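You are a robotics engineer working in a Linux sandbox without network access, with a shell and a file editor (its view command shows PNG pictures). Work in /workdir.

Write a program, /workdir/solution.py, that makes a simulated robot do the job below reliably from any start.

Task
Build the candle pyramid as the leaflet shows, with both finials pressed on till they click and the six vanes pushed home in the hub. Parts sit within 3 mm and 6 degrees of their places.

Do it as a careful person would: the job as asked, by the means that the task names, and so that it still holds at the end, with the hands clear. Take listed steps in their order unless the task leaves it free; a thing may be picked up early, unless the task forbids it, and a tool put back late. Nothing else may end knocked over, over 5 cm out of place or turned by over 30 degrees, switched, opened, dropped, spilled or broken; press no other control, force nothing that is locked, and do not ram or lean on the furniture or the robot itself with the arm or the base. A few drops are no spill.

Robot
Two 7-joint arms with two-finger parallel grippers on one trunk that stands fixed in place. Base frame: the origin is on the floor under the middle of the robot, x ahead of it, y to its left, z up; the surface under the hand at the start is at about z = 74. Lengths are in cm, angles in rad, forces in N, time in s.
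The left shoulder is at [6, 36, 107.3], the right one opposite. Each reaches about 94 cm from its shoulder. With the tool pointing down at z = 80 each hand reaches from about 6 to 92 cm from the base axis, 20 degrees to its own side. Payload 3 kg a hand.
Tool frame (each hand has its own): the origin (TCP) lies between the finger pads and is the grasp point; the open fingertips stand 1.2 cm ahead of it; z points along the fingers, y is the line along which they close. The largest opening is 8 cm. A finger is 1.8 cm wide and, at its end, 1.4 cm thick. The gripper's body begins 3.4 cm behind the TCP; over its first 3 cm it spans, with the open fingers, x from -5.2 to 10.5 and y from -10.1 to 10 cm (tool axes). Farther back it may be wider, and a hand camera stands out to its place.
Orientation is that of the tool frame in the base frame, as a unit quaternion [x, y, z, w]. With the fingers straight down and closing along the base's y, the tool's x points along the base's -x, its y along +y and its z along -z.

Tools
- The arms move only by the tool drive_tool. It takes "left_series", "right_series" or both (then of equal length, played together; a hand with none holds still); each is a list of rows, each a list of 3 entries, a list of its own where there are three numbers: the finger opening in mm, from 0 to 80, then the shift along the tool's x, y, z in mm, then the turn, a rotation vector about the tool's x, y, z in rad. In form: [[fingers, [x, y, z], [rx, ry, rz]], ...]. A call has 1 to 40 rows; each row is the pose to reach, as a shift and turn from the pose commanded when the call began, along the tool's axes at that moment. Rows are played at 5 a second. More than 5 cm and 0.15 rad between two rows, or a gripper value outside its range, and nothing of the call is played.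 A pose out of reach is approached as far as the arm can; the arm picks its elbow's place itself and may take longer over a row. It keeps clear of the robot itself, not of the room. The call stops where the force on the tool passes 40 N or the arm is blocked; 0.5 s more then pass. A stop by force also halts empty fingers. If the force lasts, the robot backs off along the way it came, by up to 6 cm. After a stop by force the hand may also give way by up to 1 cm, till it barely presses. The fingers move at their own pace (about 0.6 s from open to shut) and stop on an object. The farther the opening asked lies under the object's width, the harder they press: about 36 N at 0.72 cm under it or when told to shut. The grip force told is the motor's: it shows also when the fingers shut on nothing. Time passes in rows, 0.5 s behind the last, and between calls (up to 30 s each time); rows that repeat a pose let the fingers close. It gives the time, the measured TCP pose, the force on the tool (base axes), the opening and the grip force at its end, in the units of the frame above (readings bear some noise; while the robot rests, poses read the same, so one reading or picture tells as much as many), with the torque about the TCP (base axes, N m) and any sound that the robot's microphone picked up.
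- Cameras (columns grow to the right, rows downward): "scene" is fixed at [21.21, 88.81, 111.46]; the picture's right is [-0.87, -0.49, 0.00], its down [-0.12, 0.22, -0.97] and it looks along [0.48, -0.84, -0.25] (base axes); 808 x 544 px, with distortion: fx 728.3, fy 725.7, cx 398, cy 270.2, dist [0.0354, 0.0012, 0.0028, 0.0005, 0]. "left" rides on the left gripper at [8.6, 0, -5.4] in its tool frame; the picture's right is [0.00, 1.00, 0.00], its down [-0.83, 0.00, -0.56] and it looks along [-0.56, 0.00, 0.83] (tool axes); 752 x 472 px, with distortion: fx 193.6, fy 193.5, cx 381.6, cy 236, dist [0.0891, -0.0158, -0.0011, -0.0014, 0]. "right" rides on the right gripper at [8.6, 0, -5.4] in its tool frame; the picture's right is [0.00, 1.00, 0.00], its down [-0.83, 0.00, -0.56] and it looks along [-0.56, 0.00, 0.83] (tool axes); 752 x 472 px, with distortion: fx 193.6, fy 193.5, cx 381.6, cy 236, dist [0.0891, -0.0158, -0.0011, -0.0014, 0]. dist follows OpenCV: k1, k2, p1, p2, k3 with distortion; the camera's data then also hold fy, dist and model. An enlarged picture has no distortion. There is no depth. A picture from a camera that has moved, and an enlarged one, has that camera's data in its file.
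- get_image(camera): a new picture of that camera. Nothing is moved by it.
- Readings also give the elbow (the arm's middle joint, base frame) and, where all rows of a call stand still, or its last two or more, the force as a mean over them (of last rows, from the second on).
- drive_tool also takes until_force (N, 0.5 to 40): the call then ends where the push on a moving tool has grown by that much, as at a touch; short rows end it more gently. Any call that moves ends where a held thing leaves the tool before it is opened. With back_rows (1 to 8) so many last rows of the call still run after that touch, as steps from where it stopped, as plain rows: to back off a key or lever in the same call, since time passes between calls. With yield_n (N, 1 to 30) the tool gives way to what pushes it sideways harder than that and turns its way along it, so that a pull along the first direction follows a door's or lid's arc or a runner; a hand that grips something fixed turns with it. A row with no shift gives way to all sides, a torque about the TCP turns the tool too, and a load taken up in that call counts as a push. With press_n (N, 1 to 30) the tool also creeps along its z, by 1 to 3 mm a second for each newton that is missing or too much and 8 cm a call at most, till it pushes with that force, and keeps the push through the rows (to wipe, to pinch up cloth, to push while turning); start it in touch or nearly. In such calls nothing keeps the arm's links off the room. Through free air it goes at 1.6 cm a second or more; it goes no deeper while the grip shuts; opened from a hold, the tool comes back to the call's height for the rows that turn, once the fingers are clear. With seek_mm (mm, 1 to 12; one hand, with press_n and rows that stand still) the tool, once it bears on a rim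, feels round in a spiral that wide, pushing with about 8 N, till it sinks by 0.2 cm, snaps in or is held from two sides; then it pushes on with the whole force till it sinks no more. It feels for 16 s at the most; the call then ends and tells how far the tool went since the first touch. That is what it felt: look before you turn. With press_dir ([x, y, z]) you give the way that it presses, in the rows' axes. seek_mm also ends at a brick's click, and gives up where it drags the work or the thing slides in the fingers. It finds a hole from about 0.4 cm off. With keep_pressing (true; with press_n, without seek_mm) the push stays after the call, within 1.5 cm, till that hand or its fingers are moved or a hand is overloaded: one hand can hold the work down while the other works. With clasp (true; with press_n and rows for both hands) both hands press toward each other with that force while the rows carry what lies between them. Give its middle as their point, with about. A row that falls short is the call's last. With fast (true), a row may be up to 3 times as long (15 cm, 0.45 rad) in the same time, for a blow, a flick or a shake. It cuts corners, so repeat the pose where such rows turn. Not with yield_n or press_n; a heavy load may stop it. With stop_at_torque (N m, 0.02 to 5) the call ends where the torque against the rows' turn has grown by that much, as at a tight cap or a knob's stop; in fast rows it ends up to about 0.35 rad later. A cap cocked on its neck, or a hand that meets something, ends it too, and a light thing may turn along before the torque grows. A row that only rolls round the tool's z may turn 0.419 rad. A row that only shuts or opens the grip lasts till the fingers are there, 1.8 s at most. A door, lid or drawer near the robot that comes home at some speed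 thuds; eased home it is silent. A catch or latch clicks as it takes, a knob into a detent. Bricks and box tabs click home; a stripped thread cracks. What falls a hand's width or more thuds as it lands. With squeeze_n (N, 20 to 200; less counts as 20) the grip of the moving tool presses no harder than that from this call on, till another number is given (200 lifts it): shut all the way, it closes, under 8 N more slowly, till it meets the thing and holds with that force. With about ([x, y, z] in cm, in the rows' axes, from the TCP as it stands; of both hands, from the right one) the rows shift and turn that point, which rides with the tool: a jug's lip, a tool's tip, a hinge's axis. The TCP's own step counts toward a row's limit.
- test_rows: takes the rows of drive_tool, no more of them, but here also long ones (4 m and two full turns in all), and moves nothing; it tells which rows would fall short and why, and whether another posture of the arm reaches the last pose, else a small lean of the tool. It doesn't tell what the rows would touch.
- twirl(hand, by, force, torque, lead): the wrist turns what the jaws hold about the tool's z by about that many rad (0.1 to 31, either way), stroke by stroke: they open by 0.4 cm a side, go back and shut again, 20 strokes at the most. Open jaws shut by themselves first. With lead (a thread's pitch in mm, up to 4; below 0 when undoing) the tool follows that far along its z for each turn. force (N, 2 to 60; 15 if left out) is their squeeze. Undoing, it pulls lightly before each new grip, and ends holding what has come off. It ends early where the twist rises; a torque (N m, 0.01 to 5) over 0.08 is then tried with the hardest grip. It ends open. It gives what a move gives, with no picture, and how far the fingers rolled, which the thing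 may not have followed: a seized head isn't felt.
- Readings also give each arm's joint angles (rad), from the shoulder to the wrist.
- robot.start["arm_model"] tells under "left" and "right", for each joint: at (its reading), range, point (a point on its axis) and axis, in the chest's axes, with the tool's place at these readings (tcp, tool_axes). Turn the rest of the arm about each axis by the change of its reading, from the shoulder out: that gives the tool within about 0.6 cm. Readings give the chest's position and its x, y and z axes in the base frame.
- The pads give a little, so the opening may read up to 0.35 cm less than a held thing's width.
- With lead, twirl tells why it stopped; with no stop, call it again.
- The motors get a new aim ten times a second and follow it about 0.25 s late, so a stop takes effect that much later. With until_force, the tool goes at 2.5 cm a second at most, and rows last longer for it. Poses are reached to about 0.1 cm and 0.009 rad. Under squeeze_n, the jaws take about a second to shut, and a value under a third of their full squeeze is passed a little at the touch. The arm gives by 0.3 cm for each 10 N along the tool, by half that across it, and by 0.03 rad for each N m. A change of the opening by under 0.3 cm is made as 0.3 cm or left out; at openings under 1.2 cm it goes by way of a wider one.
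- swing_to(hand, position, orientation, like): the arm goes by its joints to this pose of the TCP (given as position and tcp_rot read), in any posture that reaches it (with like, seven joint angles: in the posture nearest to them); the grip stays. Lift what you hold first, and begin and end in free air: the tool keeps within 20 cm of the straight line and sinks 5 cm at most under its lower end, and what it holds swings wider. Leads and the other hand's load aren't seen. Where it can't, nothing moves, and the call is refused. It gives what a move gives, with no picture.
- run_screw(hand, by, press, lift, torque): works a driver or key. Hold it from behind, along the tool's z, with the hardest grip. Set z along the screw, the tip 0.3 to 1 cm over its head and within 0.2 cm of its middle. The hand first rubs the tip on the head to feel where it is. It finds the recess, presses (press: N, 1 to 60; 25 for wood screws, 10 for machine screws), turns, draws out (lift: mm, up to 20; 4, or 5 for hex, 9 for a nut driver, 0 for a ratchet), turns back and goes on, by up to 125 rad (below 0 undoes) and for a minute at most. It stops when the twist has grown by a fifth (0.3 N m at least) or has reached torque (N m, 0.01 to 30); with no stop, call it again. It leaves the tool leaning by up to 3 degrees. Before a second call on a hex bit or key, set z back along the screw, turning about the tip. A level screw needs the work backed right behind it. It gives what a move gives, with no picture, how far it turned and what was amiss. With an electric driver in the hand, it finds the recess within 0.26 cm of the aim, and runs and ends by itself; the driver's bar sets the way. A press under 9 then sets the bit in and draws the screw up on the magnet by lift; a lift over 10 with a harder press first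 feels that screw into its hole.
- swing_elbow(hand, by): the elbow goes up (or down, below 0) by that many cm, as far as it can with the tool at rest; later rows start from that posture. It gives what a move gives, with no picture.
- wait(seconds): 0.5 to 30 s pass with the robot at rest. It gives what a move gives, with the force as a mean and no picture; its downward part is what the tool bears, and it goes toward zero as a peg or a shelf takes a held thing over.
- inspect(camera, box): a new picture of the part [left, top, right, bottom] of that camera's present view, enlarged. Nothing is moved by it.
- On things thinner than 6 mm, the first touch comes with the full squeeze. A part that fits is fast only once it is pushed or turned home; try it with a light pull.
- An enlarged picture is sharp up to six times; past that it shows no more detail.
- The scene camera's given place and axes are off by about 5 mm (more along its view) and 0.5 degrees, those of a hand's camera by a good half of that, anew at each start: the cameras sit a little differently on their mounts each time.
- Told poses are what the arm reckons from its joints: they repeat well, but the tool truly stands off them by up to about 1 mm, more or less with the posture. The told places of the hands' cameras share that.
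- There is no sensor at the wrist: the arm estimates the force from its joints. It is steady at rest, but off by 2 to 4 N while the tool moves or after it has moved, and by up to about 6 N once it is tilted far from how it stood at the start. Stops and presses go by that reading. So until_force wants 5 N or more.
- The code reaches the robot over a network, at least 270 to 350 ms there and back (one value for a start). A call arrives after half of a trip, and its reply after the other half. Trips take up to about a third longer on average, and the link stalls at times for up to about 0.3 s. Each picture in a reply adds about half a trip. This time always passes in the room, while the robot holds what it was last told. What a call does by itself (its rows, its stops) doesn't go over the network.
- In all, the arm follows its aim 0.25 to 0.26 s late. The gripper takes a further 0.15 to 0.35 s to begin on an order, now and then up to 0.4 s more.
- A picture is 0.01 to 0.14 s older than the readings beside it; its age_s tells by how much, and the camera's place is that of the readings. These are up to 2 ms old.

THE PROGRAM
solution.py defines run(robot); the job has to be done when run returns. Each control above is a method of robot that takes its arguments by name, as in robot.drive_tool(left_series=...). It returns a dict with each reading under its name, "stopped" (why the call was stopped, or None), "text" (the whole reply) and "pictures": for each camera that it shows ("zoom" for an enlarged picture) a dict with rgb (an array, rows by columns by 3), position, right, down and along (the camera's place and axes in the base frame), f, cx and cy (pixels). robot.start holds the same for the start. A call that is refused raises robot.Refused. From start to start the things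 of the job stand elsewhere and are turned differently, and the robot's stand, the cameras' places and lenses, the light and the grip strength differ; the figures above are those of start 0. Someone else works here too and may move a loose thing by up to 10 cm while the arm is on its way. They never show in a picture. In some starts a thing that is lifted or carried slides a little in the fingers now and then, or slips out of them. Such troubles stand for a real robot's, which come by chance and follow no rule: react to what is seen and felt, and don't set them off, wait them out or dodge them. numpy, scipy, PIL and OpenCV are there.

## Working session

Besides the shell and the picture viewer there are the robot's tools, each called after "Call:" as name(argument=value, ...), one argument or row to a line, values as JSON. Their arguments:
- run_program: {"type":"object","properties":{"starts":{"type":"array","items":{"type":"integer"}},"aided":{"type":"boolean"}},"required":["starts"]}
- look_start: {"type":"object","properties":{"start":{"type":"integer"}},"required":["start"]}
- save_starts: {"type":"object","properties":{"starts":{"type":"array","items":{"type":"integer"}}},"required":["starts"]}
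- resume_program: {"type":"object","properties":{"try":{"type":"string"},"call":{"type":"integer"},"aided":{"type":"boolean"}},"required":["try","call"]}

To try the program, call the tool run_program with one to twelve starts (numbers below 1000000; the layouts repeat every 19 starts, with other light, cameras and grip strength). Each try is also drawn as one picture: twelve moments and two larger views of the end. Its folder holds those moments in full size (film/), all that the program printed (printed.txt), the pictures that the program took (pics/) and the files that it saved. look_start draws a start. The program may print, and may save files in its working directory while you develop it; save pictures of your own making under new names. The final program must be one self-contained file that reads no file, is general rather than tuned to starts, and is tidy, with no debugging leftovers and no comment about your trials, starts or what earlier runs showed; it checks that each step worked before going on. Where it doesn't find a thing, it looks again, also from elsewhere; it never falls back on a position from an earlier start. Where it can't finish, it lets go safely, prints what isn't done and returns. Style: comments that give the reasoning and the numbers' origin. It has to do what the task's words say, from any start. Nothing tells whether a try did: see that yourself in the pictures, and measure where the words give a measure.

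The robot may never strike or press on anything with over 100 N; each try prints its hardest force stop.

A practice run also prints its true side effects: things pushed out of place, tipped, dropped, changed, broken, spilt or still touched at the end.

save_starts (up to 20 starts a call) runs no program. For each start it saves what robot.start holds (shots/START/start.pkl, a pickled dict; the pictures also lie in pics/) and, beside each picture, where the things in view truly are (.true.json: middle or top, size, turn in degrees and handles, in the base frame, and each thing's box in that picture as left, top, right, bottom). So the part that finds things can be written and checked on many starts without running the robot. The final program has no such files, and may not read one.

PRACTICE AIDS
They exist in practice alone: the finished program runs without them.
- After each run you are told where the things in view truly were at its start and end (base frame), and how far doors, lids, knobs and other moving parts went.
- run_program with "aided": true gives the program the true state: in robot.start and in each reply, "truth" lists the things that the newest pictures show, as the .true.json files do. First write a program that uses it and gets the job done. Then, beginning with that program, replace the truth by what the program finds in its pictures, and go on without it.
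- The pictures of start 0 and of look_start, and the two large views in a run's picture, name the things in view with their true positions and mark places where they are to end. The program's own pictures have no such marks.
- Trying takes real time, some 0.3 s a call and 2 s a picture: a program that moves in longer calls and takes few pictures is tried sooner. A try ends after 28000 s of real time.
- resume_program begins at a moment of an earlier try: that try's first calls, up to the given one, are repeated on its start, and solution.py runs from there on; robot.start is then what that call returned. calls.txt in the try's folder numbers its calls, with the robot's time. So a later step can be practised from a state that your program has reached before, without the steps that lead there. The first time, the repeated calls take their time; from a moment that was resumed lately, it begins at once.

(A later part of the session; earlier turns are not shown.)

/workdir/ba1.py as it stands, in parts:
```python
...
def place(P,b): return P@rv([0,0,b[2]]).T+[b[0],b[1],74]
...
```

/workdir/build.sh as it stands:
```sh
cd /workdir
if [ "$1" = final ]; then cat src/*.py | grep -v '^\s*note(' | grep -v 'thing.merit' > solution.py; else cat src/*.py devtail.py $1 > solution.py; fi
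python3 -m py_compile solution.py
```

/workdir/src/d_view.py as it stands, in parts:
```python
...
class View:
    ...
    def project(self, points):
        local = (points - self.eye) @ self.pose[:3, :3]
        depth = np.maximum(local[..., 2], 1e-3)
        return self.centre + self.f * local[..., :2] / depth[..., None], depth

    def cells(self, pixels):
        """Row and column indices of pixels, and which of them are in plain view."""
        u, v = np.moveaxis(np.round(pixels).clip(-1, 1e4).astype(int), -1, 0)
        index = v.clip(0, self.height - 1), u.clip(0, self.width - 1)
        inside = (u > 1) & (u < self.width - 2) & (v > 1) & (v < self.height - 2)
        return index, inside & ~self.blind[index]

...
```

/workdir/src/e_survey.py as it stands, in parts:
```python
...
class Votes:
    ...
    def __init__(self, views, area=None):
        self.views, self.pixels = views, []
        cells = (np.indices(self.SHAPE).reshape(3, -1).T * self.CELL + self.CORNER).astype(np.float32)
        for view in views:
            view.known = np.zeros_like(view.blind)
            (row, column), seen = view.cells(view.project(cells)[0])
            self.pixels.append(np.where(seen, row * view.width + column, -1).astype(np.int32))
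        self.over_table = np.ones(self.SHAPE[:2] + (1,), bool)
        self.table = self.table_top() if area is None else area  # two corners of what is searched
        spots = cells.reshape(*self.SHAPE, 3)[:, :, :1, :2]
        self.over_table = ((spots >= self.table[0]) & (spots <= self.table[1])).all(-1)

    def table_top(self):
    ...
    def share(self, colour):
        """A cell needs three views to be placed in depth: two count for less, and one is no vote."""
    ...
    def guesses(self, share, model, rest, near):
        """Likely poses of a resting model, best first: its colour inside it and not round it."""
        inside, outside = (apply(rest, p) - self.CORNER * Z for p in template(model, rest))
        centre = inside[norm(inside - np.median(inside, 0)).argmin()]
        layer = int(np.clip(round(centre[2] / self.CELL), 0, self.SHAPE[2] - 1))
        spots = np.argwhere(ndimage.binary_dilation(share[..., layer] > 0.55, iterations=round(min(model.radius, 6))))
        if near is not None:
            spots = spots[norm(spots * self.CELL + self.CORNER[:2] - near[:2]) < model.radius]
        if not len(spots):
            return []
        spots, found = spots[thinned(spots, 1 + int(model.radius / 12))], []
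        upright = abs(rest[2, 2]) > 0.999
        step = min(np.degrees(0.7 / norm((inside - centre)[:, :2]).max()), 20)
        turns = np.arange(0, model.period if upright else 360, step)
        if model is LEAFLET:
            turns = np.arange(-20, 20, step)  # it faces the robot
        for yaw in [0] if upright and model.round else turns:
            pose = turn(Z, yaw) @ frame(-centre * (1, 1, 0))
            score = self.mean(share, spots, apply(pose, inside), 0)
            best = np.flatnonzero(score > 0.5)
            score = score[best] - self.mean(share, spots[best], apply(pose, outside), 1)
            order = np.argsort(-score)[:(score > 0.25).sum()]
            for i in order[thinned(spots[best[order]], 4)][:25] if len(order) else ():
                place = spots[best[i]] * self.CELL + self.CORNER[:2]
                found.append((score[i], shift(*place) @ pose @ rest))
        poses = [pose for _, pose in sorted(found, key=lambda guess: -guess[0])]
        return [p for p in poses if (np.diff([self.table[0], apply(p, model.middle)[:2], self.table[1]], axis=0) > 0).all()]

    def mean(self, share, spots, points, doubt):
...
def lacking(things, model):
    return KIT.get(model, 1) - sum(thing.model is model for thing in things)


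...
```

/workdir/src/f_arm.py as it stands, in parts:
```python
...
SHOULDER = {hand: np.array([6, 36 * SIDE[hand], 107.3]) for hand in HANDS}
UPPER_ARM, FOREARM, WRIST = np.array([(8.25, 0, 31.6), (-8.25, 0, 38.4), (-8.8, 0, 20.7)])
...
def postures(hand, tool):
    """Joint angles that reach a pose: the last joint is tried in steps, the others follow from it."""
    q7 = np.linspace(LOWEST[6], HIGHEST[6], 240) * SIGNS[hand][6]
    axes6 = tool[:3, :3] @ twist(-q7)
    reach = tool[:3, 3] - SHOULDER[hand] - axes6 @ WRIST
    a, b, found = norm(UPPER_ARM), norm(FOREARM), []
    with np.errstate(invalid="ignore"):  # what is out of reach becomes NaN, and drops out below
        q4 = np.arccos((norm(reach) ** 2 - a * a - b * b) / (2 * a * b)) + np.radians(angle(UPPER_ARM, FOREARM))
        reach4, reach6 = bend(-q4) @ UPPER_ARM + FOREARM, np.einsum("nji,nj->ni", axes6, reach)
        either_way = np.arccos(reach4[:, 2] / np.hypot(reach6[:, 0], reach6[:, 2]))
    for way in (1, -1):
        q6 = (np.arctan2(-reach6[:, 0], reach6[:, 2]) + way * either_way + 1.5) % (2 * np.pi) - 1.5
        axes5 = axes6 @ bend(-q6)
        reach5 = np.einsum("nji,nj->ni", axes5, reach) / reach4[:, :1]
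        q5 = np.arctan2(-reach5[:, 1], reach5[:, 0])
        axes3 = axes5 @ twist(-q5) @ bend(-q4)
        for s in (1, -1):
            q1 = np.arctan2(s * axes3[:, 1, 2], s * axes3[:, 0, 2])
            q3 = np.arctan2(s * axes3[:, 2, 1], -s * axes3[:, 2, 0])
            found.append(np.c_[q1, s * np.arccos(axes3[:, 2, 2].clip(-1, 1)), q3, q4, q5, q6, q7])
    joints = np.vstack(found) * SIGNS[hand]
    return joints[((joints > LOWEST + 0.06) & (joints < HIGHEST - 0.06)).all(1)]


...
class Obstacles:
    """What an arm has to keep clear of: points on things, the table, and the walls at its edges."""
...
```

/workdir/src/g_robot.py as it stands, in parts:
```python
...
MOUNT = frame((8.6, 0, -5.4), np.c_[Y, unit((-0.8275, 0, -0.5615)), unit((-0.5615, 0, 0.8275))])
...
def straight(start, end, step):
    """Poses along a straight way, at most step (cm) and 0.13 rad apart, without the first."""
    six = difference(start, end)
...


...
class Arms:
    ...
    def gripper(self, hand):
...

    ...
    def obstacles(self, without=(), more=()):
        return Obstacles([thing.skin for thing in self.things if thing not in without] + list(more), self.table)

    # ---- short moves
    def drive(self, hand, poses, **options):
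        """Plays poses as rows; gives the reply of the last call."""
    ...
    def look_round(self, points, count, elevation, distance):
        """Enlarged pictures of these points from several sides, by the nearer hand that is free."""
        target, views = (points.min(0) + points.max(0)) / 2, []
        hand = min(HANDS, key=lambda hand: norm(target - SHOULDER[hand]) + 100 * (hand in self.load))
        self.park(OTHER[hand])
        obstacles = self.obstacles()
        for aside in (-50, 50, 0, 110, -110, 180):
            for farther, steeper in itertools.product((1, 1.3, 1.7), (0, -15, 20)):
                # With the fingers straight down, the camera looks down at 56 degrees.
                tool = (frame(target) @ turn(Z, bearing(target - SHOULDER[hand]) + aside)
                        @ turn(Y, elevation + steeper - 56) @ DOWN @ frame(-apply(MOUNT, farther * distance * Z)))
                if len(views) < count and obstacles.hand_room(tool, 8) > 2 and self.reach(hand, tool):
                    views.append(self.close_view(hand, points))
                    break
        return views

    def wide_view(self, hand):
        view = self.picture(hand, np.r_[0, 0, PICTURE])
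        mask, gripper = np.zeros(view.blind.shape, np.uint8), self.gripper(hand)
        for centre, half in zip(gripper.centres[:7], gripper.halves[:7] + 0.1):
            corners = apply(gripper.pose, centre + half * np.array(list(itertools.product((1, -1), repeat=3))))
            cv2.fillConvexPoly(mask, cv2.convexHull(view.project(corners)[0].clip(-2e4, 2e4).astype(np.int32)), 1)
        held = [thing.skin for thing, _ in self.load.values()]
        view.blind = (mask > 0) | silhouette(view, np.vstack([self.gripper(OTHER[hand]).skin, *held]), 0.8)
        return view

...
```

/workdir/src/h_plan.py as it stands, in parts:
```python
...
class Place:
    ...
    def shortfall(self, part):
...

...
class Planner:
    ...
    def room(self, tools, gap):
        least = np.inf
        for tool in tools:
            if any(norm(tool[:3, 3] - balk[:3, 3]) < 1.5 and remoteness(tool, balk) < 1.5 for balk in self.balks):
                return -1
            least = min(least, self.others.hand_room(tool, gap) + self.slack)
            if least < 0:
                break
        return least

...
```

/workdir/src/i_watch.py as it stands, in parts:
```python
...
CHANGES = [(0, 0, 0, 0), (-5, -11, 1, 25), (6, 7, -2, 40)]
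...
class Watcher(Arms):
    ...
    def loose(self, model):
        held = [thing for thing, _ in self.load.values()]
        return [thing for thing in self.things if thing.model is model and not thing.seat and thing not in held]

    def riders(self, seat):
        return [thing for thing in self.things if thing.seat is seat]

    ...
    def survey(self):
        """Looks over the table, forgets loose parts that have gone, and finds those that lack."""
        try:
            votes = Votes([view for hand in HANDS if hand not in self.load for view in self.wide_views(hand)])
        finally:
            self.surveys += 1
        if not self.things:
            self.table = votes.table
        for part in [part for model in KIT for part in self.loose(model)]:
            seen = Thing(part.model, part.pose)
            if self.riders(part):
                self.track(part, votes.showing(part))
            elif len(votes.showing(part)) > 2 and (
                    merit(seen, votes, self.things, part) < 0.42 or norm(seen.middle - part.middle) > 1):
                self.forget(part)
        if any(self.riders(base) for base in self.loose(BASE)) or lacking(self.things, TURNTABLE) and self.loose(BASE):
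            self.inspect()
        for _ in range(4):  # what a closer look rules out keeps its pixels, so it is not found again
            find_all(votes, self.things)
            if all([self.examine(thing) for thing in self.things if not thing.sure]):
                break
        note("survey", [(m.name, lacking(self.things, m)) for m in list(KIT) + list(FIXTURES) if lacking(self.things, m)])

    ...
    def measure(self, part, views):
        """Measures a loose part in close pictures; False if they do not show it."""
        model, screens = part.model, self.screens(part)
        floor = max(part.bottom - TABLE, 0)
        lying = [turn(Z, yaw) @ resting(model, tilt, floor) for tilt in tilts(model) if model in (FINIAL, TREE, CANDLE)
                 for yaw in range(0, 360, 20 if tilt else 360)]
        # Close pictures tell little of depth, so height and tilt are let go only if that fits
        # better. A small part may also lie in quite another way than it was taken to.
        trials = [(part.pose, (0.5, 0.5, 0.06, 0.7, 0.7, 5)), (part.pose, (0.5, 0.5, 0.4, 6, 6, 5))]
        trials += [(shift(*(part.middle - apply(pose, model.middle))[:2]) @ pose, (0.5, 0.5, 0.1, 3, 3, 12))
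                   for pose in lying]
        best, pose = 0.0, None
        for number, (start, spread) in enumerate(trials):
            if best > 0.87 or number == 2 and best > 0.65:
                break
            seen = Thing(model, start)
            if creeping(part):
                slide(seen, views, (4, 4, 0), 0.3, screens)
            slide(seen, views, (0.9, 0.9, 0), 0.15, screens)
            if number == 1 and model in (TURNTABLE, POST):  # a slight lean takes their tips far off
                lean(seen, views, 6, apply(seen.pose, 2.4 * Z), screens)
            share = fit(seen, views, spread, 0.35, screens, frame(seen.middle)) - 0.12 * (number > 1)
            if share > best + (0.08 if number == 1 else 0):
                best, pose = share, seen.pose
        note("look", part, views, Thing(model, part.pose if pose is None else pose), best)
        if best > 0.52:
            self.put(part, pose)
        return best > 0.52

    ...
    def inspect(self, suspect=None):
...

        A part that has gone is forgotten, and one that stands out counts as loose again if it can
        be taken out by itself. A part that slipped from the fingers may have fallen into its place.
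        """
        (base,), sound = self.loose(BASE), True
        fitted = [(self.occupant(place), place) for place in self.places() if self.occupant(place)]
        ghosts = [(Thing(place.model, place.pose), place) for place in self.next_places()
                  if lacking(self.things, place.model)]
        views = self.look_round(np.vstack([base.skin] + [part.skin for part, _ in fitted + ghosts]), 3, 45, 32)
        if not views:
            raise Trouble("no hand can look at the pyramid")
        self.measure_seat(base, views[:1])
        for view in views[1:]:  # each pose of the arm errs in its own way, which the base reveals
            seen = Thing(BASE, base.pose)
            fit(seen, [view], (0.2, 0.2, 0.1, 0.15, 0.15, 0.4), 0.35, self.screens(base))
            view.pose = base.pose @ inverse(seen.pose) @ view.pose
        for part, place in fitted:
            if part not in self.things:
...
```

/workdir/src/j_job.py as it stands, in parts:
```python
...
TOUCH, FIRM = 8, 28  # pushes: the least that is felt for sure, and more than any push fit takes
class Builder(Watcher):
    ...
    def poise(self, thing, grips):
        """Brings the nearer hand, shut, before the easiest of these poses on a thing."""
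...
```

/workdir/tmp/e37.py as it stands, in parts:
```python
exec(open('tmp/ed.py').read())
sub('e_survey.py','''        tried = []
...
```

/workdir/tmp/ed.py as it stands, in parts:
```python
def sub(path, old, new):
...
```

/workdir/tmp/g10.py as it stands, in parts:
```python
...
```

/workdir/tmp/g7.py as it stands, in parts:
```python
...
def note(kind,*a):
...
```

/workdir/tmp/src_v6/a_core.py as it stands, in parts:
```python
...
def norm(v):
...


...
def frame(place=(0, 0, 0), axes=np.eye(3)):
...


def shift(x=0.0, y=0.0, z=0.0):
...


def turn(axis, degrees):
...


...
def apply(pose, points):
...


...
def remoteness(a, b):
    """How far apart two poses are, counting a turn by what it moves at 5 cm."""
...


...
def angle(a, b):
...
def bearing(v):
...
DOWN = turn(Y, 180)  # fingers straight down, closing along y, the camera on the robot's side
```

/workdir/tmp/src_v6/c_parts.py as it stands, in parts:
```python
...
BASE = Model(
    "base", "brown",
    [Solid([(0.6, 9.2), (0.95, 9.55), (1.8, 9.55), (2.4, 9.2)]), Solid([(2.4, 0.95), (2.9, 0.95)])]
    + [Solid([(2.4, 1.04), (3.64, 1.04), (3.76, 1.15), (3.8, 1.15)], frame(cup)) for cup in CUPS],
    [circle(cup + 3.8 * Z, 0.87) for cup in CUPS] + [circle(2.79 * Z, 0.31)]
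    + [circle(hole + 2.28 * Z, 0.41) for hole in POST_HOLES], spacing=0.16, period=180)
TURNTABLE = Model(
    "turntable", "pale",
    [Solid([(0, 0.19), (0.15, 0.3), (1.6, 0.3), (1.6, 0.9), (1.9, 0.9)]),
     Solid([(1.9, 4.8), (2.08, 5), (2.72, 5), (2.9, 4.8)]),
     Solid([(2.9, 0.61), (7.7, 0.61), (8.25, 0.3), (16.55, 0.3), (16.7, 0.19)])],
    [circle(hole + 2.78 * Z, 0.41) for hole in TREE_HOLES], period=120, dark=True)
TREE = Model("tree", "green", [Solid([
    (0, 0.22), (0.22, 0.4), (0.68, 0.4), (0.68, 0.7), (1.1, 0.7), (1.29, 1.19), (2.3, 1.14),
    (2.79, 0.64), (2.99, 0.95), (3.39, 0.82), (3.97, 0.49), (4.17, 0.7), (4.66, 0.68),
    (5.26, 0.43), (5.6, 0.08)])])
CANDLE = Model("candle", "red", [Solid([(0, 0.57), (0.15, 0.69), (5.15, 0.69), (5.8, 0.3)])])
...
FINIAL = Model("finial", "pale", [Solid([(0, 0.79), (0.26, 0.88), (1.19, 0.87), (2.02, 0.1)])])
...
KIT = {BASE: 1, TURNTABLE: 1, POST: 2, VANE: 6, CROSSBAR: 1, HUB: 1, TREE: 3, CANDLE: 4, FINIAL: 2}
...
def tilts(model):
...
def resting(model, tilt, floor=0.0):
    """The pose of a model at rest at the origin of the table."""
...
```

```bash
cd /workdir; cat src/j_job.py; cat devtail.py
```

```text
# ---------------------------------------------------------------- the job

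GIVE = 0.03  # cm that the arm gives for each newton along the tool, and half that across it
TOUCH, FIRM = 8, 28  # pushes: the least that is felt for sure, and more than any push fit takes


class Builder(Watcher):
    """Takes the parts one by one, and checks each step by sight and touch."""

    def __init__(self, robot):
        super().__init__(robot)
        self.errand = None  # the place that the part in the fingers is on its way to
        self.sited = False  # whether the base stands where there is room to build
        self.nudges = 0

    # ---- taking

    def approach(self, hand, tool, opening, posture):
        """Goes to where a grasp begins; the fingers open wider only once they are there."""
        self.park(OTHER[hand])
        if opening < self.opening[hand]:
            self.fingers(hand, opening)
        ready = tool @ shift(z=-APPROACH)
        self.travel(hand, ready, nearest(hand, ready, posture))
        if abs(opening - self.opening[hand]) > 0.01:
            self.fingers(hand, opening)

    def close_on(self, hand, tool, width, squeeze=35, give=0.6):
        """Takes hold; the opening may then be less than the width by give, of which the pads make 0.35."""
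        try:
            self.move(hand, tool @ shift(z=-APPROACH))
            self.drive(hand, straight(self.tool(hand), tool, 0.7), until_force=10)
            if norm(difference(self.tool(hand), tool)[:3]) > 0.5:
                # A finger has met something, most likely a close neighbour: it takes less room then.
                self.move(hand, tool @ shift(z=-2.5))
                self.fingers(hand, min(self.opening[hand], width + 0.35))
                self.move(hand, tool, 0.4, until_force=10)
            self.fingers(hand, 0, squeeze_n=squeeze)
            note("gap", self.gap(hand), width, self.readings[hand + "_finger_force"])
            if not max(width - give, 0.2) < self.gap(hand) < width + 0.3:
                raise Trouble(f"the fingers shut to {self.gap(hand):.2f} cm instead of {width:.2f}")
        except Trouble:
            self.balks.append(tool)
            self.let_go(hand)
            raise

    def take(self, plan):
        """Takes a part and lifts it; False if it turns out to lie so that another plan is needed."""
        part, hand = plan.part, plan.hand
        width, grip = span(part.model, plan.grip), plan.grip @ shift(y=plan.offside)
        spare = 1.2 if creeping(part) else SPARE + abs(plan.offside)
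        for _ in range(4):  # the hand follows a part that creeps
            planned = part.pose @ grip
            self.approach(hand, planned, width + 2 * spare, plan.posture)
            off = remoteness(planned, part.pose @ grip) if self.sight(hand, part) else np.inf
            if off < 1.3:
                break
            if off > 6 or not creeping(part):
                return False
        else:
            return False
        if part.model is VANE and abs(part.pose[2, 3] - resting(VANE, 0, 1.2)[2, 3]) < 0.3:
            self.vacated.append(part.pose)
        # A part that is only to be laid down elsewhere may well turn between the pads.
        give = 0.6 if plan.place.seat or part.model is BASE else width
        self.close_on(hand, part.pose @ grip, width, 200 if part.model in (BASE, FINIAL) else 35, give)
        # Wherever the hand has come to stand, the jaws draw the part into their middle.
        x, _, z = difference(self.tool(hand), part.pose @ plan.grip)[:3]
        self.load[hand], self.errand = (part, shift(x, 0, z) @ inverse(plan.grip)), plan.place
        self.move(hand, frame(2.5 * way_out(part.model, part.pose)) @ self.tool(hand), 1)
        self.measure_load(hand, [self.close_view(hand, surroundings(part, 0.5))])
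        return True

    def let_go(self, hand):
        self.load.pop(hand, None)
        self.fingers(hand, self.gap(hand) + 2 * SPARE + 0.1)
        self.move(hand, self.tool(hand) @ shift(z=-4), 1.5)

    # ---- fitting

    def holding(self, hand, pose):
        """The tool's pose that gives the part in its fingers this pose."""
        return pose @ inverse(self.load[hand][1])

    def view_of_joint(self, hand, part, place, afresh=False):
        """A picture of a part and what it goes into, in which the latter has been measured."""
        seat = place.seat
        near = seat.skin[norm(seat.skin - place.pose[:3, 3]) < (20 if seat.model is BASE else 9)]
        views = [self.close_view(hand, np.vstack([part.skin[norm(part.model.skin[:, :2]) < 8.5], near]))]
        self.measure_seat(seat, views, part.model is TREE, afresh)
        return views

    def measure_joint(self, hand, place, afresh=False):
        """Both halves are measured in the same picture, so the camera's own error drops out."""
        part = self.check_load(hand)
        views = self.view_of_joint(hand, part, place, afresh)
        if not self.measure_load(hand, views, SURE if afresh else FAIR):
            raise Trouble(f"the {part.model.name} is not as it was in the fingers")
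        return part

    def hover(self, hand, place):
        """Takes the part in the fingers to 2 cm before a place; gives how it is to be turned there."""
        part, grasp = self.load[hand]
        for slack in SLACKS:
            _, turned, posture = Planner(self, part, place, slack).best_turn(hand, inverse(grasp))
            if turned is not None:
                self.park(OTHER[hand])
                goal = self.holding(hand, place.above(place.depth + 2, turned))
                self.travel(hand, goal, nearest(hand, goal, posture))
                return turned
        self.errand = None
        raise Blocked(f"the {part.model.name} cannot be placed as it is held")

    def aim(self, hand, place, turned):
        """Brings the part to just before its hole; False if that is too far off to go straight."""
        for look in range(7):
            part = self.measure_joint(hand, place, not look)
            goal = place.above(place.depth + 0.35, turned)
            miss = difference(part.pose, goal)
            note("miss", miss)
            aside, askew = norm(miss[:3] - (miss[:3] @ place.out) * place.out), norm(miss[3:])
            if aside > 2 or askew > 0.25:
                return False
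            if aside < 0.065 and norm(miss[:3]) < 0.3 and askew < 0.03:
                break
            way = straight(self.tool(hand), self.holding(hand, goal), 0.7)
            if self.drive(hand, way, until_force=12)["stopped"]:
                break  # it has met something: it is nearer than it seemed
        return True

    def press(self, hand, direction, force, **options):
        """Presses along a direction, and lets the arm spring back."""
        tool = self.tool(hand)
        reply = self.drive(hand, [tool] * (12 if force > TOUCH else 7), press_n=force,
                           press_dir=(direction @ tool[:3, :3]).tolist(), **options)
        note("press", force, options, reply)
        for _ in range(3):
            left = -self.force(hand) @ direction
            if left > 6:
                self.drive(hand, [frame(-left * GIVE * direction) @ self.tool(hand)] * 2)

    def push_in(self, hand, place, turned):
        """Lowers a part into its hole, feeling for that if need be; gives whether it went in."""
        part, down, clicks = self.load[hand][0], -place.pose[:3, 2], self.clicks
        goal = self.holding(hand, place.above(0, turned))
        reply = self.drive(hand, straight(self.tool(hand), goal, 0.25), until_force=TOUCH)
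        note("down", place.shortfall(part), reply)
        self.check_load(hand)
        felt = place.shortfall(part) > 0.6
        self.press(hand, down, TOUCH, **({"seek_mm": 3} if felt else {}))
        note("short", place.shortfall(part))
        if self.clicks == clicks and (felt or part.model is not FINIAL):
            self.measure_joint(hand, place)  # it may have given way in the fingers instead
        left = place.shortfall(part)
        note("short", left, difference(place.pose @ turned, part.pose))
        if left < min(place.depth - 0.3, 1) and (left > 0.3 or part.model is FINIAL):
            self.press(hand, down, FIRM)
            note("short", place.shortfall(part))
        if part.model is FINIAL:  # it is never pulled at once it has caught
            return self.clicks > clicks or place.holds(part)
        return place.shortfall(part) < 0.5 and angle(part.pose[:3, 2], -down) < 8

    def slide_in(self, hand, place, turned):
        """Slides a vane home by sight, as the pyramid yields to 4 N, which the arm cannot feel.

        It goes a little beyond home: the hub has that much play, and then the tang is at the end.
        """
        for height, most in ((place.depth - 0.6, place.depth - 0.38), (-0.25, 0.4)):
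            self.move(hand, self.holding(hand, place.above(height, turned)), 0.2)
            part = self.measure_joint(hand, place)
            note("short", place.shortfall(part), difference(place.pose, part.pose))
            if place.shortfall(part) > most:
                return False
        return True

    def insert(self, hand, place):
        """Fits the part in the fingers; whenever that fails, it is drawn out again the way it came."""
        push = self.slide_in if place.model is VANE else self.push_in
        for _ in range(4):
            turned, home = self.hover(hand, place), False
            try:
                home = self.aim(hand, place, turned) and push(hand, place, turned)
            finally:
                if not home and hand in self.load:
                    rise = max(place.depth + 2 - place.shortfall(self.check_load(hand)), 0)
                    self.move(hand, frame(rise * place.pose[:3, :3] @ place.out) @ self.tool(hand), 0.7)
            if home:
                return
        raise Trouble(f"the {place.model.name} does not go in")

    def lay(self, hand, place):
        """Puts the part in the fingers down on the table or the rails."""
        part, turned = self.load[hand][0], self.hover(hand, place)
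        self.measure_load(hand, [self.close_view(hand, surroundings(part, 0.5))])
        goal = self.holding(hand, place.above(-0.05, turned))
        self.drive(hand, straight(self.tool(hand), goal, 0.25), until_force=TOUCH)
        note("lay", self.readings)
        self.let_go(hand)
        self.put(part, place.above(0, turned))
        if not self.measure(part, [self.close_view(hand, surroundings(part, 1.2))]):
            self.forget(part)
            raise Trouble(f"the {part.model.name} has not stayed where it was put")

    def bring(self, hand, place):
        """Takes the part in the fingers to a place and leaves it there."""
        if not place.seat:
            return self.lay(hand, place)
        part, clicks = self.load[hand][0], self.clicks
        self.insert(hand, place)
        del self.load[hand]
        part.seat, part.pose = place.seat, frame(place.pose[:3, 3], part.pose[:3, :3])
        self.let_go(hand)
        part.clicked = self.clicks > clicks  # a finial may catch only as the fingers open
        return self.confirm(part, place, self.view_of_joint(hand, part, place))

    def set_down(self, hand):
        """Puts the part in the fingers on a free spot: at rest if it can, or else as it is held."""
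        part = self.load[hand][0]
        poses = [pose for group in waiting_poses(self, part) for pose in group[::3]]
        places = [resting_place(part.model, pose) for pose in self.vacated * (part.model is VANE) + poses]
        places += [as_it_is(part, spot, height) for height in (0, 1.5) for spot in free_spots(self, part)]
        for place in places:
            try:
                return self.bring(hand, place)
            except NoWay:
                if hand not in self.load:
                    raise
        raise Trouble(f"there is no spot to put the {part.model.name} down")

    def lower(self, hand):
        """The last way to get rid of a part: it goes down till it touches, and is let go there."""
        drop = self.load[hand][0].bottom - TABLE
        self.drive(hand, straight(self.tool(hand), shift(z=-drop) @ self.tool(hand), 0.5), until_force=TOUCH)
        self.let_go(hand)

    # ---- pushing with the shut fingers, which cannot slip as a grip does

    def poise(self, thing, grips):
        """Brings the nearer hand, shut, before the easiest of these poses on a thing."""
        obstacles = self.obstacles([thing])
        (_, posture), hand, grip = min(
            ((obstacles.posture(hand, thing.pose @ grip), hand, grip) for hand in HANDS for grip in grips),
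            key=lambda way: way[0][0])
        if posture is None:
            raise NoWay(f"no hand reaches the {thing.model.name}")
        self.approach(hand, thing.pose @ grip, 0, posture)
        return hand, grip

    def click_home(self, finial):
        """Presses on a finial's tip with the end of one finger."""
        fingertip, clicks = shift(0, -0.6, -1.2), self.clicks
        hand, grip = self.poise(finial, [shift(z=2.02) @ turn(Z, a) @ DOWN @ fingertip for a in range(0, 360, 30)])
        self.measure(finial, [self.close_view(hand, surroundings(finial, 1.2))])
        ready = self.tool(hand)
        self.move(hand, finial.pose @ grip @ shift(z=-0.8))
        self.drive(hand, straight(self.tool(hand), finial.pose @ grip, 0.25), until_force=TOUCH)
        for _ in range(3):
            if self.clicks == clicks:
                self.press(hand, -Z, 30)
        self.move(hand, ready)
        if self.clicks == clicks:
            print("A finial was pressed with 30 N, but no click was heard.")
        finial.clicked = True

    def proud(self, limit):
        """The places of vanes that stand out by more than this; they sit loosely, and creep at a jolt."""
        return [place for place in self.places() if place.model is VANE and self.occupant(place)
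                and place.shortfall(self.occupant(place)) > limit]

    def nudge(self, place):
        """Pushes a vane home by its tip, slowly, and 0.3 beyond, which is the play of the hub."""
        hub, vane, self.nudges = place.seat, self.occupant(place), self.nudges + 1
        slot = turn(Z, bearing(place.local[:3, 0]))
        lead = place.depth + 0.4  # the fingers come down clear of it, however far it stands out
        # The tip is then 10.2 from the axis; the fingers' sides and backs are 0.84 and 1.44 from theirs.
        hand, grip = self.poise(hub, [slot @ shift(10.2 + lead + half, 0, 1.9) @ turn(Z, spun) @ DOWN
                                      for spun, half in ((0, 0.84), (90, 1.44), (180, 0.84), (270, 1.44))])
        ready, inward = self.tool(hand), -(hub.pose @ slot)[:3, 0]
        self.move(hand, hub.pose @ grip, until_force=10)
        for way, step in ((lead + 0.3, 0.12), (lead - 0.4, 0.06), (0, 1)):
            self.move(hand, frame(way * inward) @ hub.pose @ grip, step)
        self.move(hand, ready)
        vane.pose = frame(place.pose[:3, 3], vane.pose[:3, :3])

    # ---- turning

    def turn_round(self, thing, degrees):
        hand, grip, posture = turning_grip(self, thing, degrees)
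        width, whole = span(thing.model, grip), united(thing, self.turning_with(thing))
        self.approach(hand, thing.pose @ grip, width + 2 * SPARE, posture)
        self.measure_seat(thing, [self.close_view(hand, whole.skin)], True, True)
        self.close_on(hand, thing.pose @ grip, width)
        start = self.tool(hand)
        steps = np.linspace(0, degrees, int(abs(degrees) / 4) + 2)[1:]
        self.drive(hand, [start @ turn(Z, -a) for a in steps])
        self.put(thing, self.tool(hand) @ inverse(start) @ thing.pose)
        self.let_go(hand)
        self.measure_seat(thing, [self.close_view(hand, whole.skin)], True, True)

    def align(self, thing):
        """Turns the turntable or the fan as the leaflet shows it from above, if it has strayed."""
        for _ in range(2):
            shown = bearing(self.loose(BASE)[0].pose[:3, 0]) + (90 if thing.model is TURNTABLE else 0)
            error = (shown - bearing(thing.pose[:3, 0]) + 30) % 60 - 30
            note("align", thing.model.name, error)
            if abs(error) < 4:
                break
            self.turn_round(thing, error)

    # ---- deciding

    def first_plan(self, parts, places, slack):
        return first(Planner(self, part, place, slack).plan() for part in parts for place in places)

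    def helpful_turn(self, vanes, places, slack):
        """By how much to turn the fan, for a start, to bring an empty slot within reach."""
        hub, before = places[0].seat, places[0].seat.pose
        for degrees in (60, -60, 120, -120, 180):
            self.put(hub, before @ turn(Z, degrees))
            plan = self.first_plan(vanes, places, slack)
            self.put(hub, before)
            if plan:
                return 60 * np.sign(degrees)
        return 0

    def fill(self, places):
        """Brings a part to one of these places, or a step nearer to that."""
        model = places[0].model
        parts = sorted(self.loose(model), key=lambda part: norm(part.middle - places[0].seat.middle))
        if not parts:
            raise Trouble(f"no {model.name} is to be seen")
        for part in parts:
            part.pose = levelled(model, part.pose)
        # Parts that lie go first: they take a leaning hand, which needs the most room.
        for slack, lying in itertools.product(SLACKS, (True, False)):
            group = [part for part in parts if (part.pose[2, 2] < 0.9) == lying]
            plan = self.first_plan(group, places, slack)
            degrees = self.helpful_turn(group, places, slack) if model is VANE and not plan else 0
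            if degrees:
                return self.turn_round(places[0].seat, degrees)
            plan = plan or first(detour(self, part, places[0], slack) for part in group)
            if not plan and slack == SLACKS[1] and not lying:
                plan = first(haul(self, part) for part in parts)
            if plan:
                return self.carry(plan)
        self.balks.clear()  # what was in the way may have gone
        raise NoWay(f"no hand can bring a {model.name} to its place")

    def carry(self, plan):
        note("plan", plan)
        if self.take(plan):
            self.bring(plan.hand, plan.place)

    def site(self, base):
        """Moves the base, while it is bare, to where there is room to build."""
        place = building_site(self, base)
        plan = place and first(self.first_plan([base], [place], slack) for slack in SLACKS)
        if plan:
            self.carry(plan)
        self.sited = not plan or norm(base.pose[:2, 3] - place.pose[:2, 3]) < 2

    def step(self):
        """Does the next thing that is to be done; gives whether the pyramid is finished and sound."""
        places, errand, self.errand = self.next_places(), self.errand, None
        silent = [thing for thing in self.things if thing.model is FINIAL and thing.seat and not thing.clicked]
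        limit = min(0.1 + 0.015 * self.nudges, 0.24)  # a nudge may jolt the next vane: this has to end
        if self.load:  # after a setback the part gets one more try as it is held
            (hand,) = self.load
            if errand and (not errand.seat or errand.seat in self.things and not self.occupant(errand)):
                self.bring(hand, errand)
            else:
                self.set_down(hand)
        elif not self.loose(BASE) or self.surveys < len(CHANGES) and any(lacking(self.things, m) for m in KIT):
            raise Trouble("not all the parts have been found")
        elif not self.sited:
            self.site(self.loose(BASE)[0])
        elif silent:
            self.click_home(silent[0])
        elif self.proud(0.45 if places else limit):
            self.nudge(self.proud(0.45 if places else limit)[0])
        elif not places:
            self.align(next(thing for thing in self.things if thing.model is HUB))
            return self.inspect() and not self.proud(limit)
        elif places[0].model is not HUB:
            self.fill(places)
        elif self.inspect():  # under the fan nothing can be put right
            self.align(places[0].seat)
            self.fill(places)
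        return False

    def build(self):
        """Works till the pyramid stands, or till so many setbacks say that it will not."""
        for hand in HANDS:
            for _, spun in zip(range(3), (0, 60, -60)):  # another background may show the fingers better
                if self.reach(hand, halfway(hand) @ turn(Z, spun)) and self.calibrate(hand):
                    break
        upset, setbacks = True, 0
        for _ in range(80):  # some 25 steps do it when all goes well
            try:
                if upset:
                    for hand in list(self.load):
                        self.check_load(hand)
                    self.survey()
                upset = False
                if self.step():
                    return True
            except Exception as trouble:  # a refusal or an unforeseen state calls for a new look, too
                print("Setback:", trouble)
                note("SETBACK", trouble)
                upset = upset or not isinstance(trouble, Blocked)
                setbacks += 3 if type(trouble) is NoWay else 1  # a new look seldom helps against that
                if setbacks > 16:
                    break
        return False

    def withdraw(self):
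        for hand in HANDS:
            for way in (self.set_down, self.lower, self.park):
                try:
                    if (hand in self.load) != (way == self.park):
                        way(hand)
                except Exception as trouble:
                    print(f"The {hand} hand has trouble to withdraw:", trouble)


def run(robot):
    builder = Builder(robot)
    done = builder.build()
    builder.withdraw()
    fitted = [thing.model for thing in builder.things if thing.seat]
    left = [f"{KIT[model] - fitted.count(model)} x {model.name}" for model, *_ in STEPS
            if fitted.count(model) < KIT[model]]
    print("The pyramid is built." if done else "Not done: " + (", ".join(left) or "the last check"))


import pickle as _pk, time as _tm, traceback as _tb
np.set_printoptions(precision=2, suppress=True, linewidth=220)
_LIM = [4200, 1100]; _B = []; _N = [0]; _LOG = open("dev.txt", "w"); _T0 = _tm.time()
_i0 = Arms.__init__
def _init(self, robot): _i0(self, robot); _B.append(self)
Arms.__init__ = _init
def _state(b):
    ix = lambda t: b.things.index(t) if t in b.things else None
    return dict(things=[(t.model.name, t.pose, ix(t.seat)) for t in b.things], table=b.table, mount=b.mount, reckoned=b.reckoned, opening=b.opening,
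                load={h: (ix(t), g) for h, (t, g) in b.load.items()}, readings={k: v for k, v in b.readings.items() if k not in ("pictures", "truth", "arm_model")},
                more=dict(tint=b.tint, balks=b.balks, sited=b.sited, surveys=b.surveys, vacated=b.vacated))
def note(kind, *a):
    if kind in ("drift", "merit"): return
    b = _B[-1]; out = []
    if kind == "turn" and abs(a[0]) < 1.5: return
    if kind == "SETBACK" and not isinstance(a[0], Trouble): print(_tb.format_exc()[-300:], file=_LOG)
    if kind in ("look", "load", "seat", "gauge"):
        part, views, seen, share = a[:4]; _N[0] += 1
        ref = a[4] if len(a) > 4 else part.pose if kind == "gauge" else frame(part.pose[:3, 3])
        ch = inverse(ref) @ seen.pose @ inverse(part.pose) @ ref; d = difference(np.eye(4), ch)
        out = [f"#{_N[0]}", part.model.name, f"{share:.2f}", d[:3], np.degrees(d[3:]).round(1)]
        v = views[0]; im = v.rgb[..., ::-1].copy()
        P, n, uv, c = v.match(seen, 0.06, [s for s in b.screens() if s is not part and norm(s.middle - seen.middle) > .3 and (getattr(s, 'seat', None) is not part or seen.model is part.model)])
        for q in np.round(v.project(apply(seen.pose, P))[0]).astype(int): cv2.circle(im, (int(q[0]), int(q[1])), 1, (0, 255, 0), -1)
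        cv2.putText(im, f"{_N[0]} {kind} {part.model.name} {share:.2f}", (5, 25), 0, .8, (0, 0, 255), 2)
        cv2.imwrite(f"o{_N[0]:03d}.jpg", im, [1, 75])
        if share < .72 or kind == "gauge" and len(views) == 1:
            _pk.dump(dict(kind=kind, state=_state(b), part=(part.model.name, part.pose), seen=seen.pose,
                      views=[dict(jpg=cv2.imencode(".jpg", v.rgb, [1, 98])[1], f=v.f, cx=v.centre[0], cy=v.centre[1], pose=v.pose, hands=[(g.pose, 2*g.centres[0,1]-1.45) for g in v.hands]) for v in views]), open(f"o{_N[0]:03d}.pkl", "wb"))
    elif kind == "plan":
        p = a[0]; grip = p.grip
        out = [p.part.model.name, p.part.middle.round(1), f"{p.cost:.1f}", f"cpu{_tm.process_time():.0f}", p.hand, grip[:3, 3], f"pitch {np.degrees(np.arctan2(grip[2,0], -grip[2,2])):.0f}", p.offside or "", "" if p.place.seat else f"-> {p.place.pose[:2, 3].round()}"]
    else:
        for x in a:
            if isinstance(x, dict) and "text" in x:
                extra = [l[:90] for l in x["text"].split("\n") if l and not l.startswith(("left_", "right_", "chest", "time", "left joints", "right joints", "stops so far", "stopped in"))]
                out += [x["stopped"] and x["stopped"][:75], np.array(x["left_ft_force"]).round(), np.array(x["right_ft_force"]).round(), *extra]
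            elif isinstance(x, np.ndarray) and x.shape == (6,): out += [x[:3], np.degrees(x[3:]).round(1)]
            elif isinstance(x, float): out.append(f"{x:.2f}")
            else: out.append(x)
    print(f"{b.readings['time']:.0f}", kind, *out, file=_LOG, flush=True)
_c0 = Arms.call
def _call(self, name, **k):
    try: r = _c0(self, name, **k)
    except self.robot.Refused as e: note("REFUSED", name, str(e)[:120]); raise
    if r.get("heard"): note("HEARD", r["heard"])
    if name != "inspect" and "press_n" not in k and (r["stopped"] or max(norm(np.array(r[h + "_ft_force"])) for h in HANDS) > 13):
        note("STOP" if r["stopped"] else "FORCE", name, "<".join(f.name for f in _tb.extract_stack()[-2:-7:-1]), r)
    return r
Arms.call = _call
class _Out(BaseException): pass
_h0 = Obstacles.hand_room
def _hr(self, *a):
    if _tm.time() - _T0 > _LIM[0] or _tm.process_time() > _LIM[1]: raise _Out("dev watchdog")
    return _h0(self, *a)
Obstacles.hand_room = _hr
_s0 = Builder.step
def _step(self):
    _pk.dump(_state(self), open(f"state_{self.readings['time']:.1f}.pkl", "wb")); return _s0(self)
Builder.step = _step
_run = run
def run(robot):
    try: _run(robot)
    except BaseException: print(_tb.format_exc()[-900:])
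    note("end", _tm.time() - _T0, _tm.process_time()); _pk.dump(_state(_B[-1]), open("state_end.pkl", "wb"))
```

```bash
cd /workdir; cp -r src tmp/src_v7; bash build.sh final; awk 'length>110 {print FILENAME": "FNR": "length}' src/*.py; python3 - <<'E'
import ast,re,collections
src=open('solution.py').read(); t=ast.parse(src)
names=collections.Counter()
for n in ast.walk(t):
    if isinstance(n,ast.Name) and isinstance(n.ctx,ast.Load): names[n.id]+=1
    if isinstance(n,ast.Attribute) and isinstance(n.ctx,ast.Load): names[n.attr]+=1
defs=[]
for n in ast.walk(t):
    if isinstance(n,(ast.FunctionDef,ast.ClassDef)): defs.append(n.name)
    if isinstance(n,ast.Name) and isinstance(n.ctx,ast.Store): defs.append(n.id)
    if isinstance(n,ast.Attribute) and isinstance(n.ctx,ast.Store): defs.append(n.attr)
    if isinstance(n,ast.alias): defs.append((n.asname or n.name))
print(sorted({d for d in defs if not names[d]}))
# unused locals/args
for f in ast.walk(t):
    if isinstance(f,ast.FunctionDef):
        st={n.id for n in ast.walk(f) if isinstance(n,ast.Name) and isinstance(n.ctx,ast.Store)}|{a.arg for a in f.args.args}
        ld={n.id for n in ast.walk(f) if isinstance(n,ast.Name) and isinstance(n.ctx,ast.Load)}
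        u=st-ld-{'_','self'}
        if u: print(f.name,u)
E
wc solution.py; bash build.sh
```

```text
src/e_survey.py: 114: 118
src/e_survey.py: 135: 124
src/f_arm.py: 42: 112
src/g_robot.py: 112: 112
src/g_robot.py: 270: 114
src/g_robot.py: 280: 111
src/g_robot.py: 281: 114
src/h_plan.py: 143: 114
src/i_watch.py: 63: 112
src/i_watch.py: 128: 119
src/i_watch.py: 134: 122
src/i_watch.py: 200: 119
src/i_watch.py: 332: 111
src/j_job.py: 254: 115
src/j_job.py: 367: 111
src/j_job.py: 375: 111
['_', 'run']
press {'reply'}
push_in {'reply'}
  2405  15568 120774 solution.py
```

```bash
cd /workdir; cat tmp/ed.py; python3 - <<'E'
exec(open('tmp/ed.py').read())
sub('e_survey.py','''        spots = np.argwhere(ndimage.binary_dilation(share[..., layer] > 0.55, iterations=round(min(model.radius, 6))))
''','''        coloured = share[..., layer] > 0.55
        spots = np.argwhere(ndimage.binary_dilation(coloured, iterations=round(min(model.radius, 6))))
''')
sub('e_survey.py','''        return [p for p in poses if (np.diff([self.table[0], apply(p, model.middle)[:2], self.table[1]], axis=0) > 0).all()]
''','''        return [pose for pose in poses if self.covers(apply(pose, model.middle))]

    def covers(self, points):
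        return ((points[..., :2] >= self.table[0]) & (points[..., :2] <= self.table[1])).all(-1)
''')
sub('e_survey.py','''        spots = cells.reshape(*self.SHAPE, 3)[:, :, :1, :2]
        self.over_table = ((spots >= self.table[0]) & (spots <= self.table[1])).all(-1)
''','''        self.over_table = self.covers(cells.reshape(*self.SHAPE, 3)[:, :, :1])
''')
sub('f_arm.py','''        q4 = np.arccos((norm(reach) ** 2 - a * a - b * b) / (2 * a * b)) + np.radians(angle(UPPER_ARM, FOREARM))
''','''        kink = np.radians(angle(UPPER_ARM, FOREARM))
        q4 = np.arccos((norm(reach) ** 2 - a * a - b * b) / (2 * a * b)) + kink
''')
sub('g_robot.py','''        return Obstacles([thing.skin for thing in self.things if thing not in without] + list(more), self.table)
''','''        skins = [thing.skin for thing in self.things if thing not in without]
        return Obstacles(skins + list(more), self.table)
''')
sub('g_robot.py','''                tool = (frame(target) @ turn(Z, bearing(target - SHOULDER[hand]) + aside)
                        @ turn(Y, elevation + steeper - 56) @ DOWN @ frame(-apply(MOUNT, farther * distance * Z)))
''','''                axes = turn(Z, bearing(target - SHOULDER[hand]) + aside) @ turn(Y, elevation + steeper - 56)
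                tool = frame(target) @ axes @ DOWN @ frame(-apply(MOUNT, farther * distance * Z))
''')
sub('g_robot.py','''        for centre, half in zip(gripper.centres[:7], gripper.halves[:7] + 0.1):
            corners = apply(gripper.pose, centre + half * np.array(list(itertools.product((1, -1), repeat=3))))
            cv2.fillConvexPoly(mask, cv2.convexHull(view.project(corners)[0].clip(-2e4, 2e4).astype(np.int32)), 1)
''','''        cube = np.array(list(itertools.product((1, -1), repeat=3)))
        for centre, half in zip(gripper.centres[:7], gripper.halves[:7] + 0.1):  # fingers and palm
            corners = view.project(apply(gripper.pose, centre + half * cube))[0]
            cv2.fillConvexPoly(mask, cv2.convexHull(corners.clip(-2e4, 2e4).astype(np.int32)), 1)
''')
sub('h_plan.py','''            if any(norm(tool[:3, 3] - balk[:3, 3]) < 1.5 and remoteness(tool, balk) < 1.5 for balk in self.balks):
''','''            near = [balk for balk in self.balks if norm(tool[:3, 3] - balk[:3, 3]) < 1.5]
            if any(remoteness(tool, balk) < 1.5 for balk in near):
''')
sub('i_watch.py','''        return [thing for thing in self.things if thing.model is model and not thing.seat and thing not in held]
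''','''        return [thing for thing in self.things
                if thing.model is model and not thing.seat and thing not in held]
''')
sub('i_watch.py','''        if any(self.riders(base) for base in self.loose(BASE)) or lacking(self.things, TURNTABLE) and self.loose(BASE):
''','''        if any(self.riders(base) or lacking(self.things, TURNTABLE) for base in self.loose(BASE)):
''')
sub('i_watch.py','''        lying = [turn(Z, yaw) @ resting(model, tilt, floor) for tilt in tilts(model) if model in (FINIAL, TREE, CANDLE)
                 for yaw in range(0, 360, 20 if tilt else 360)]
''','''        lying = [turn(Z, yaw) @ resting(model, tilt, floor) for tilt in tilts(model)
                 for yaw in range(0, 360, 20 if tilt else 360) if model in (FINIAL, TREE, CANDLE)]
''')
sub('i_watch.py','''        views = self.look_round(np.vstack([base.skin] + [part.skin for part, _ in fitted + ghosts]), 3, 45, 32)
''','''        whole = np.vstack([base.skin] + [part.skin for part, _ in fitted + ghosts])
        views = self.look_round(whole, 3, 45, 32)
''')
sub('j_job.py','''        hand, grip = self.poise(finial, [shift(z=2.02) @ turn(Z, a) @ DOWN @ fingertip for a in range(0, 360, 30)])
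''','''        on_tip = [shift(z=2.02) @ turn(Z, a) @ DOWN @ fingertip for a in range(0, 360, 30)]
        hand, grip = self.poise(finial, on_tip)
''')
sub('j_job.py','''        silent = [thing for thing in self.things if thing.model is FINIAL and thing.seat and not thing.clicked]
''','''        silent = [part for part in self.things if part.model is FINIAL and part.seat and not part.clicked]
        missing = any(lacking(self.things, model) for model in KIT)
''')
sub('j_job.py','''        elif not self.loose(BASE) or self.surveys < len(CHANGES) and any(lacking(self.things, m) for m in KIT):
''','''        elif not self.loose(BASE) or missing and self.surveys < len(CHANGES):
''')
sub('j_job.py','''        reply = self.drive(hand, [tool] * (12 if force > TOUCH else 7), press_n=force,
                           press_dir=(direction @ tool[:3, :3]).tolist(), **options)
        note("press", force, options, reply)
''','''        self.drive(hand, [tool] * (12 if force > TOUCH else 7), press_n=force,
                   press_dir=(direction @ tool[:3, :3]).tolist(), **options)
        note("press", force, options, self.readings)
''')
sub('j_job.py','''        reply = self.drive(hand, straight(self.tool(hand), goal, 0.25), until_force=TOUCH)
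        note("down", place.shortfall(part), reply)
''','''        self.drive(hand, straight(self.tool(hand), goal, 0.25), until_force=TOUCH)
        note("down", place.shortfall(part), self.readings)
''')
E
awk 'length>110 {print FILENAME": "FNR": "length}' src/*.py; bash build.sh; export OMP_NUM_THREADS=1; time python3 tmp/g10.py runs/029_start29 runs/029_start33 2>&1 | tail -5 | cut -c1-200
```

```text
def sub(path, old, new):
    path='/workdir/src/'+path if '/' not in path else path
    s=open(path).read(); assert s.count(old)==1, (s.count(old), path, old[:70])
    open(path,'w').write(s.replace(old,new))
src/i_watch.py: 135: 122
029_start29 10 6 lack [] unsure ['candle', 'candle', 'candle'] off []
029_start33 10 8 lack [] unsure ['base', 'candle', 'candle', 'candle', 'post'] off []
real	0m17.588s
user	0m16.461s
sys	0m0.664s
```

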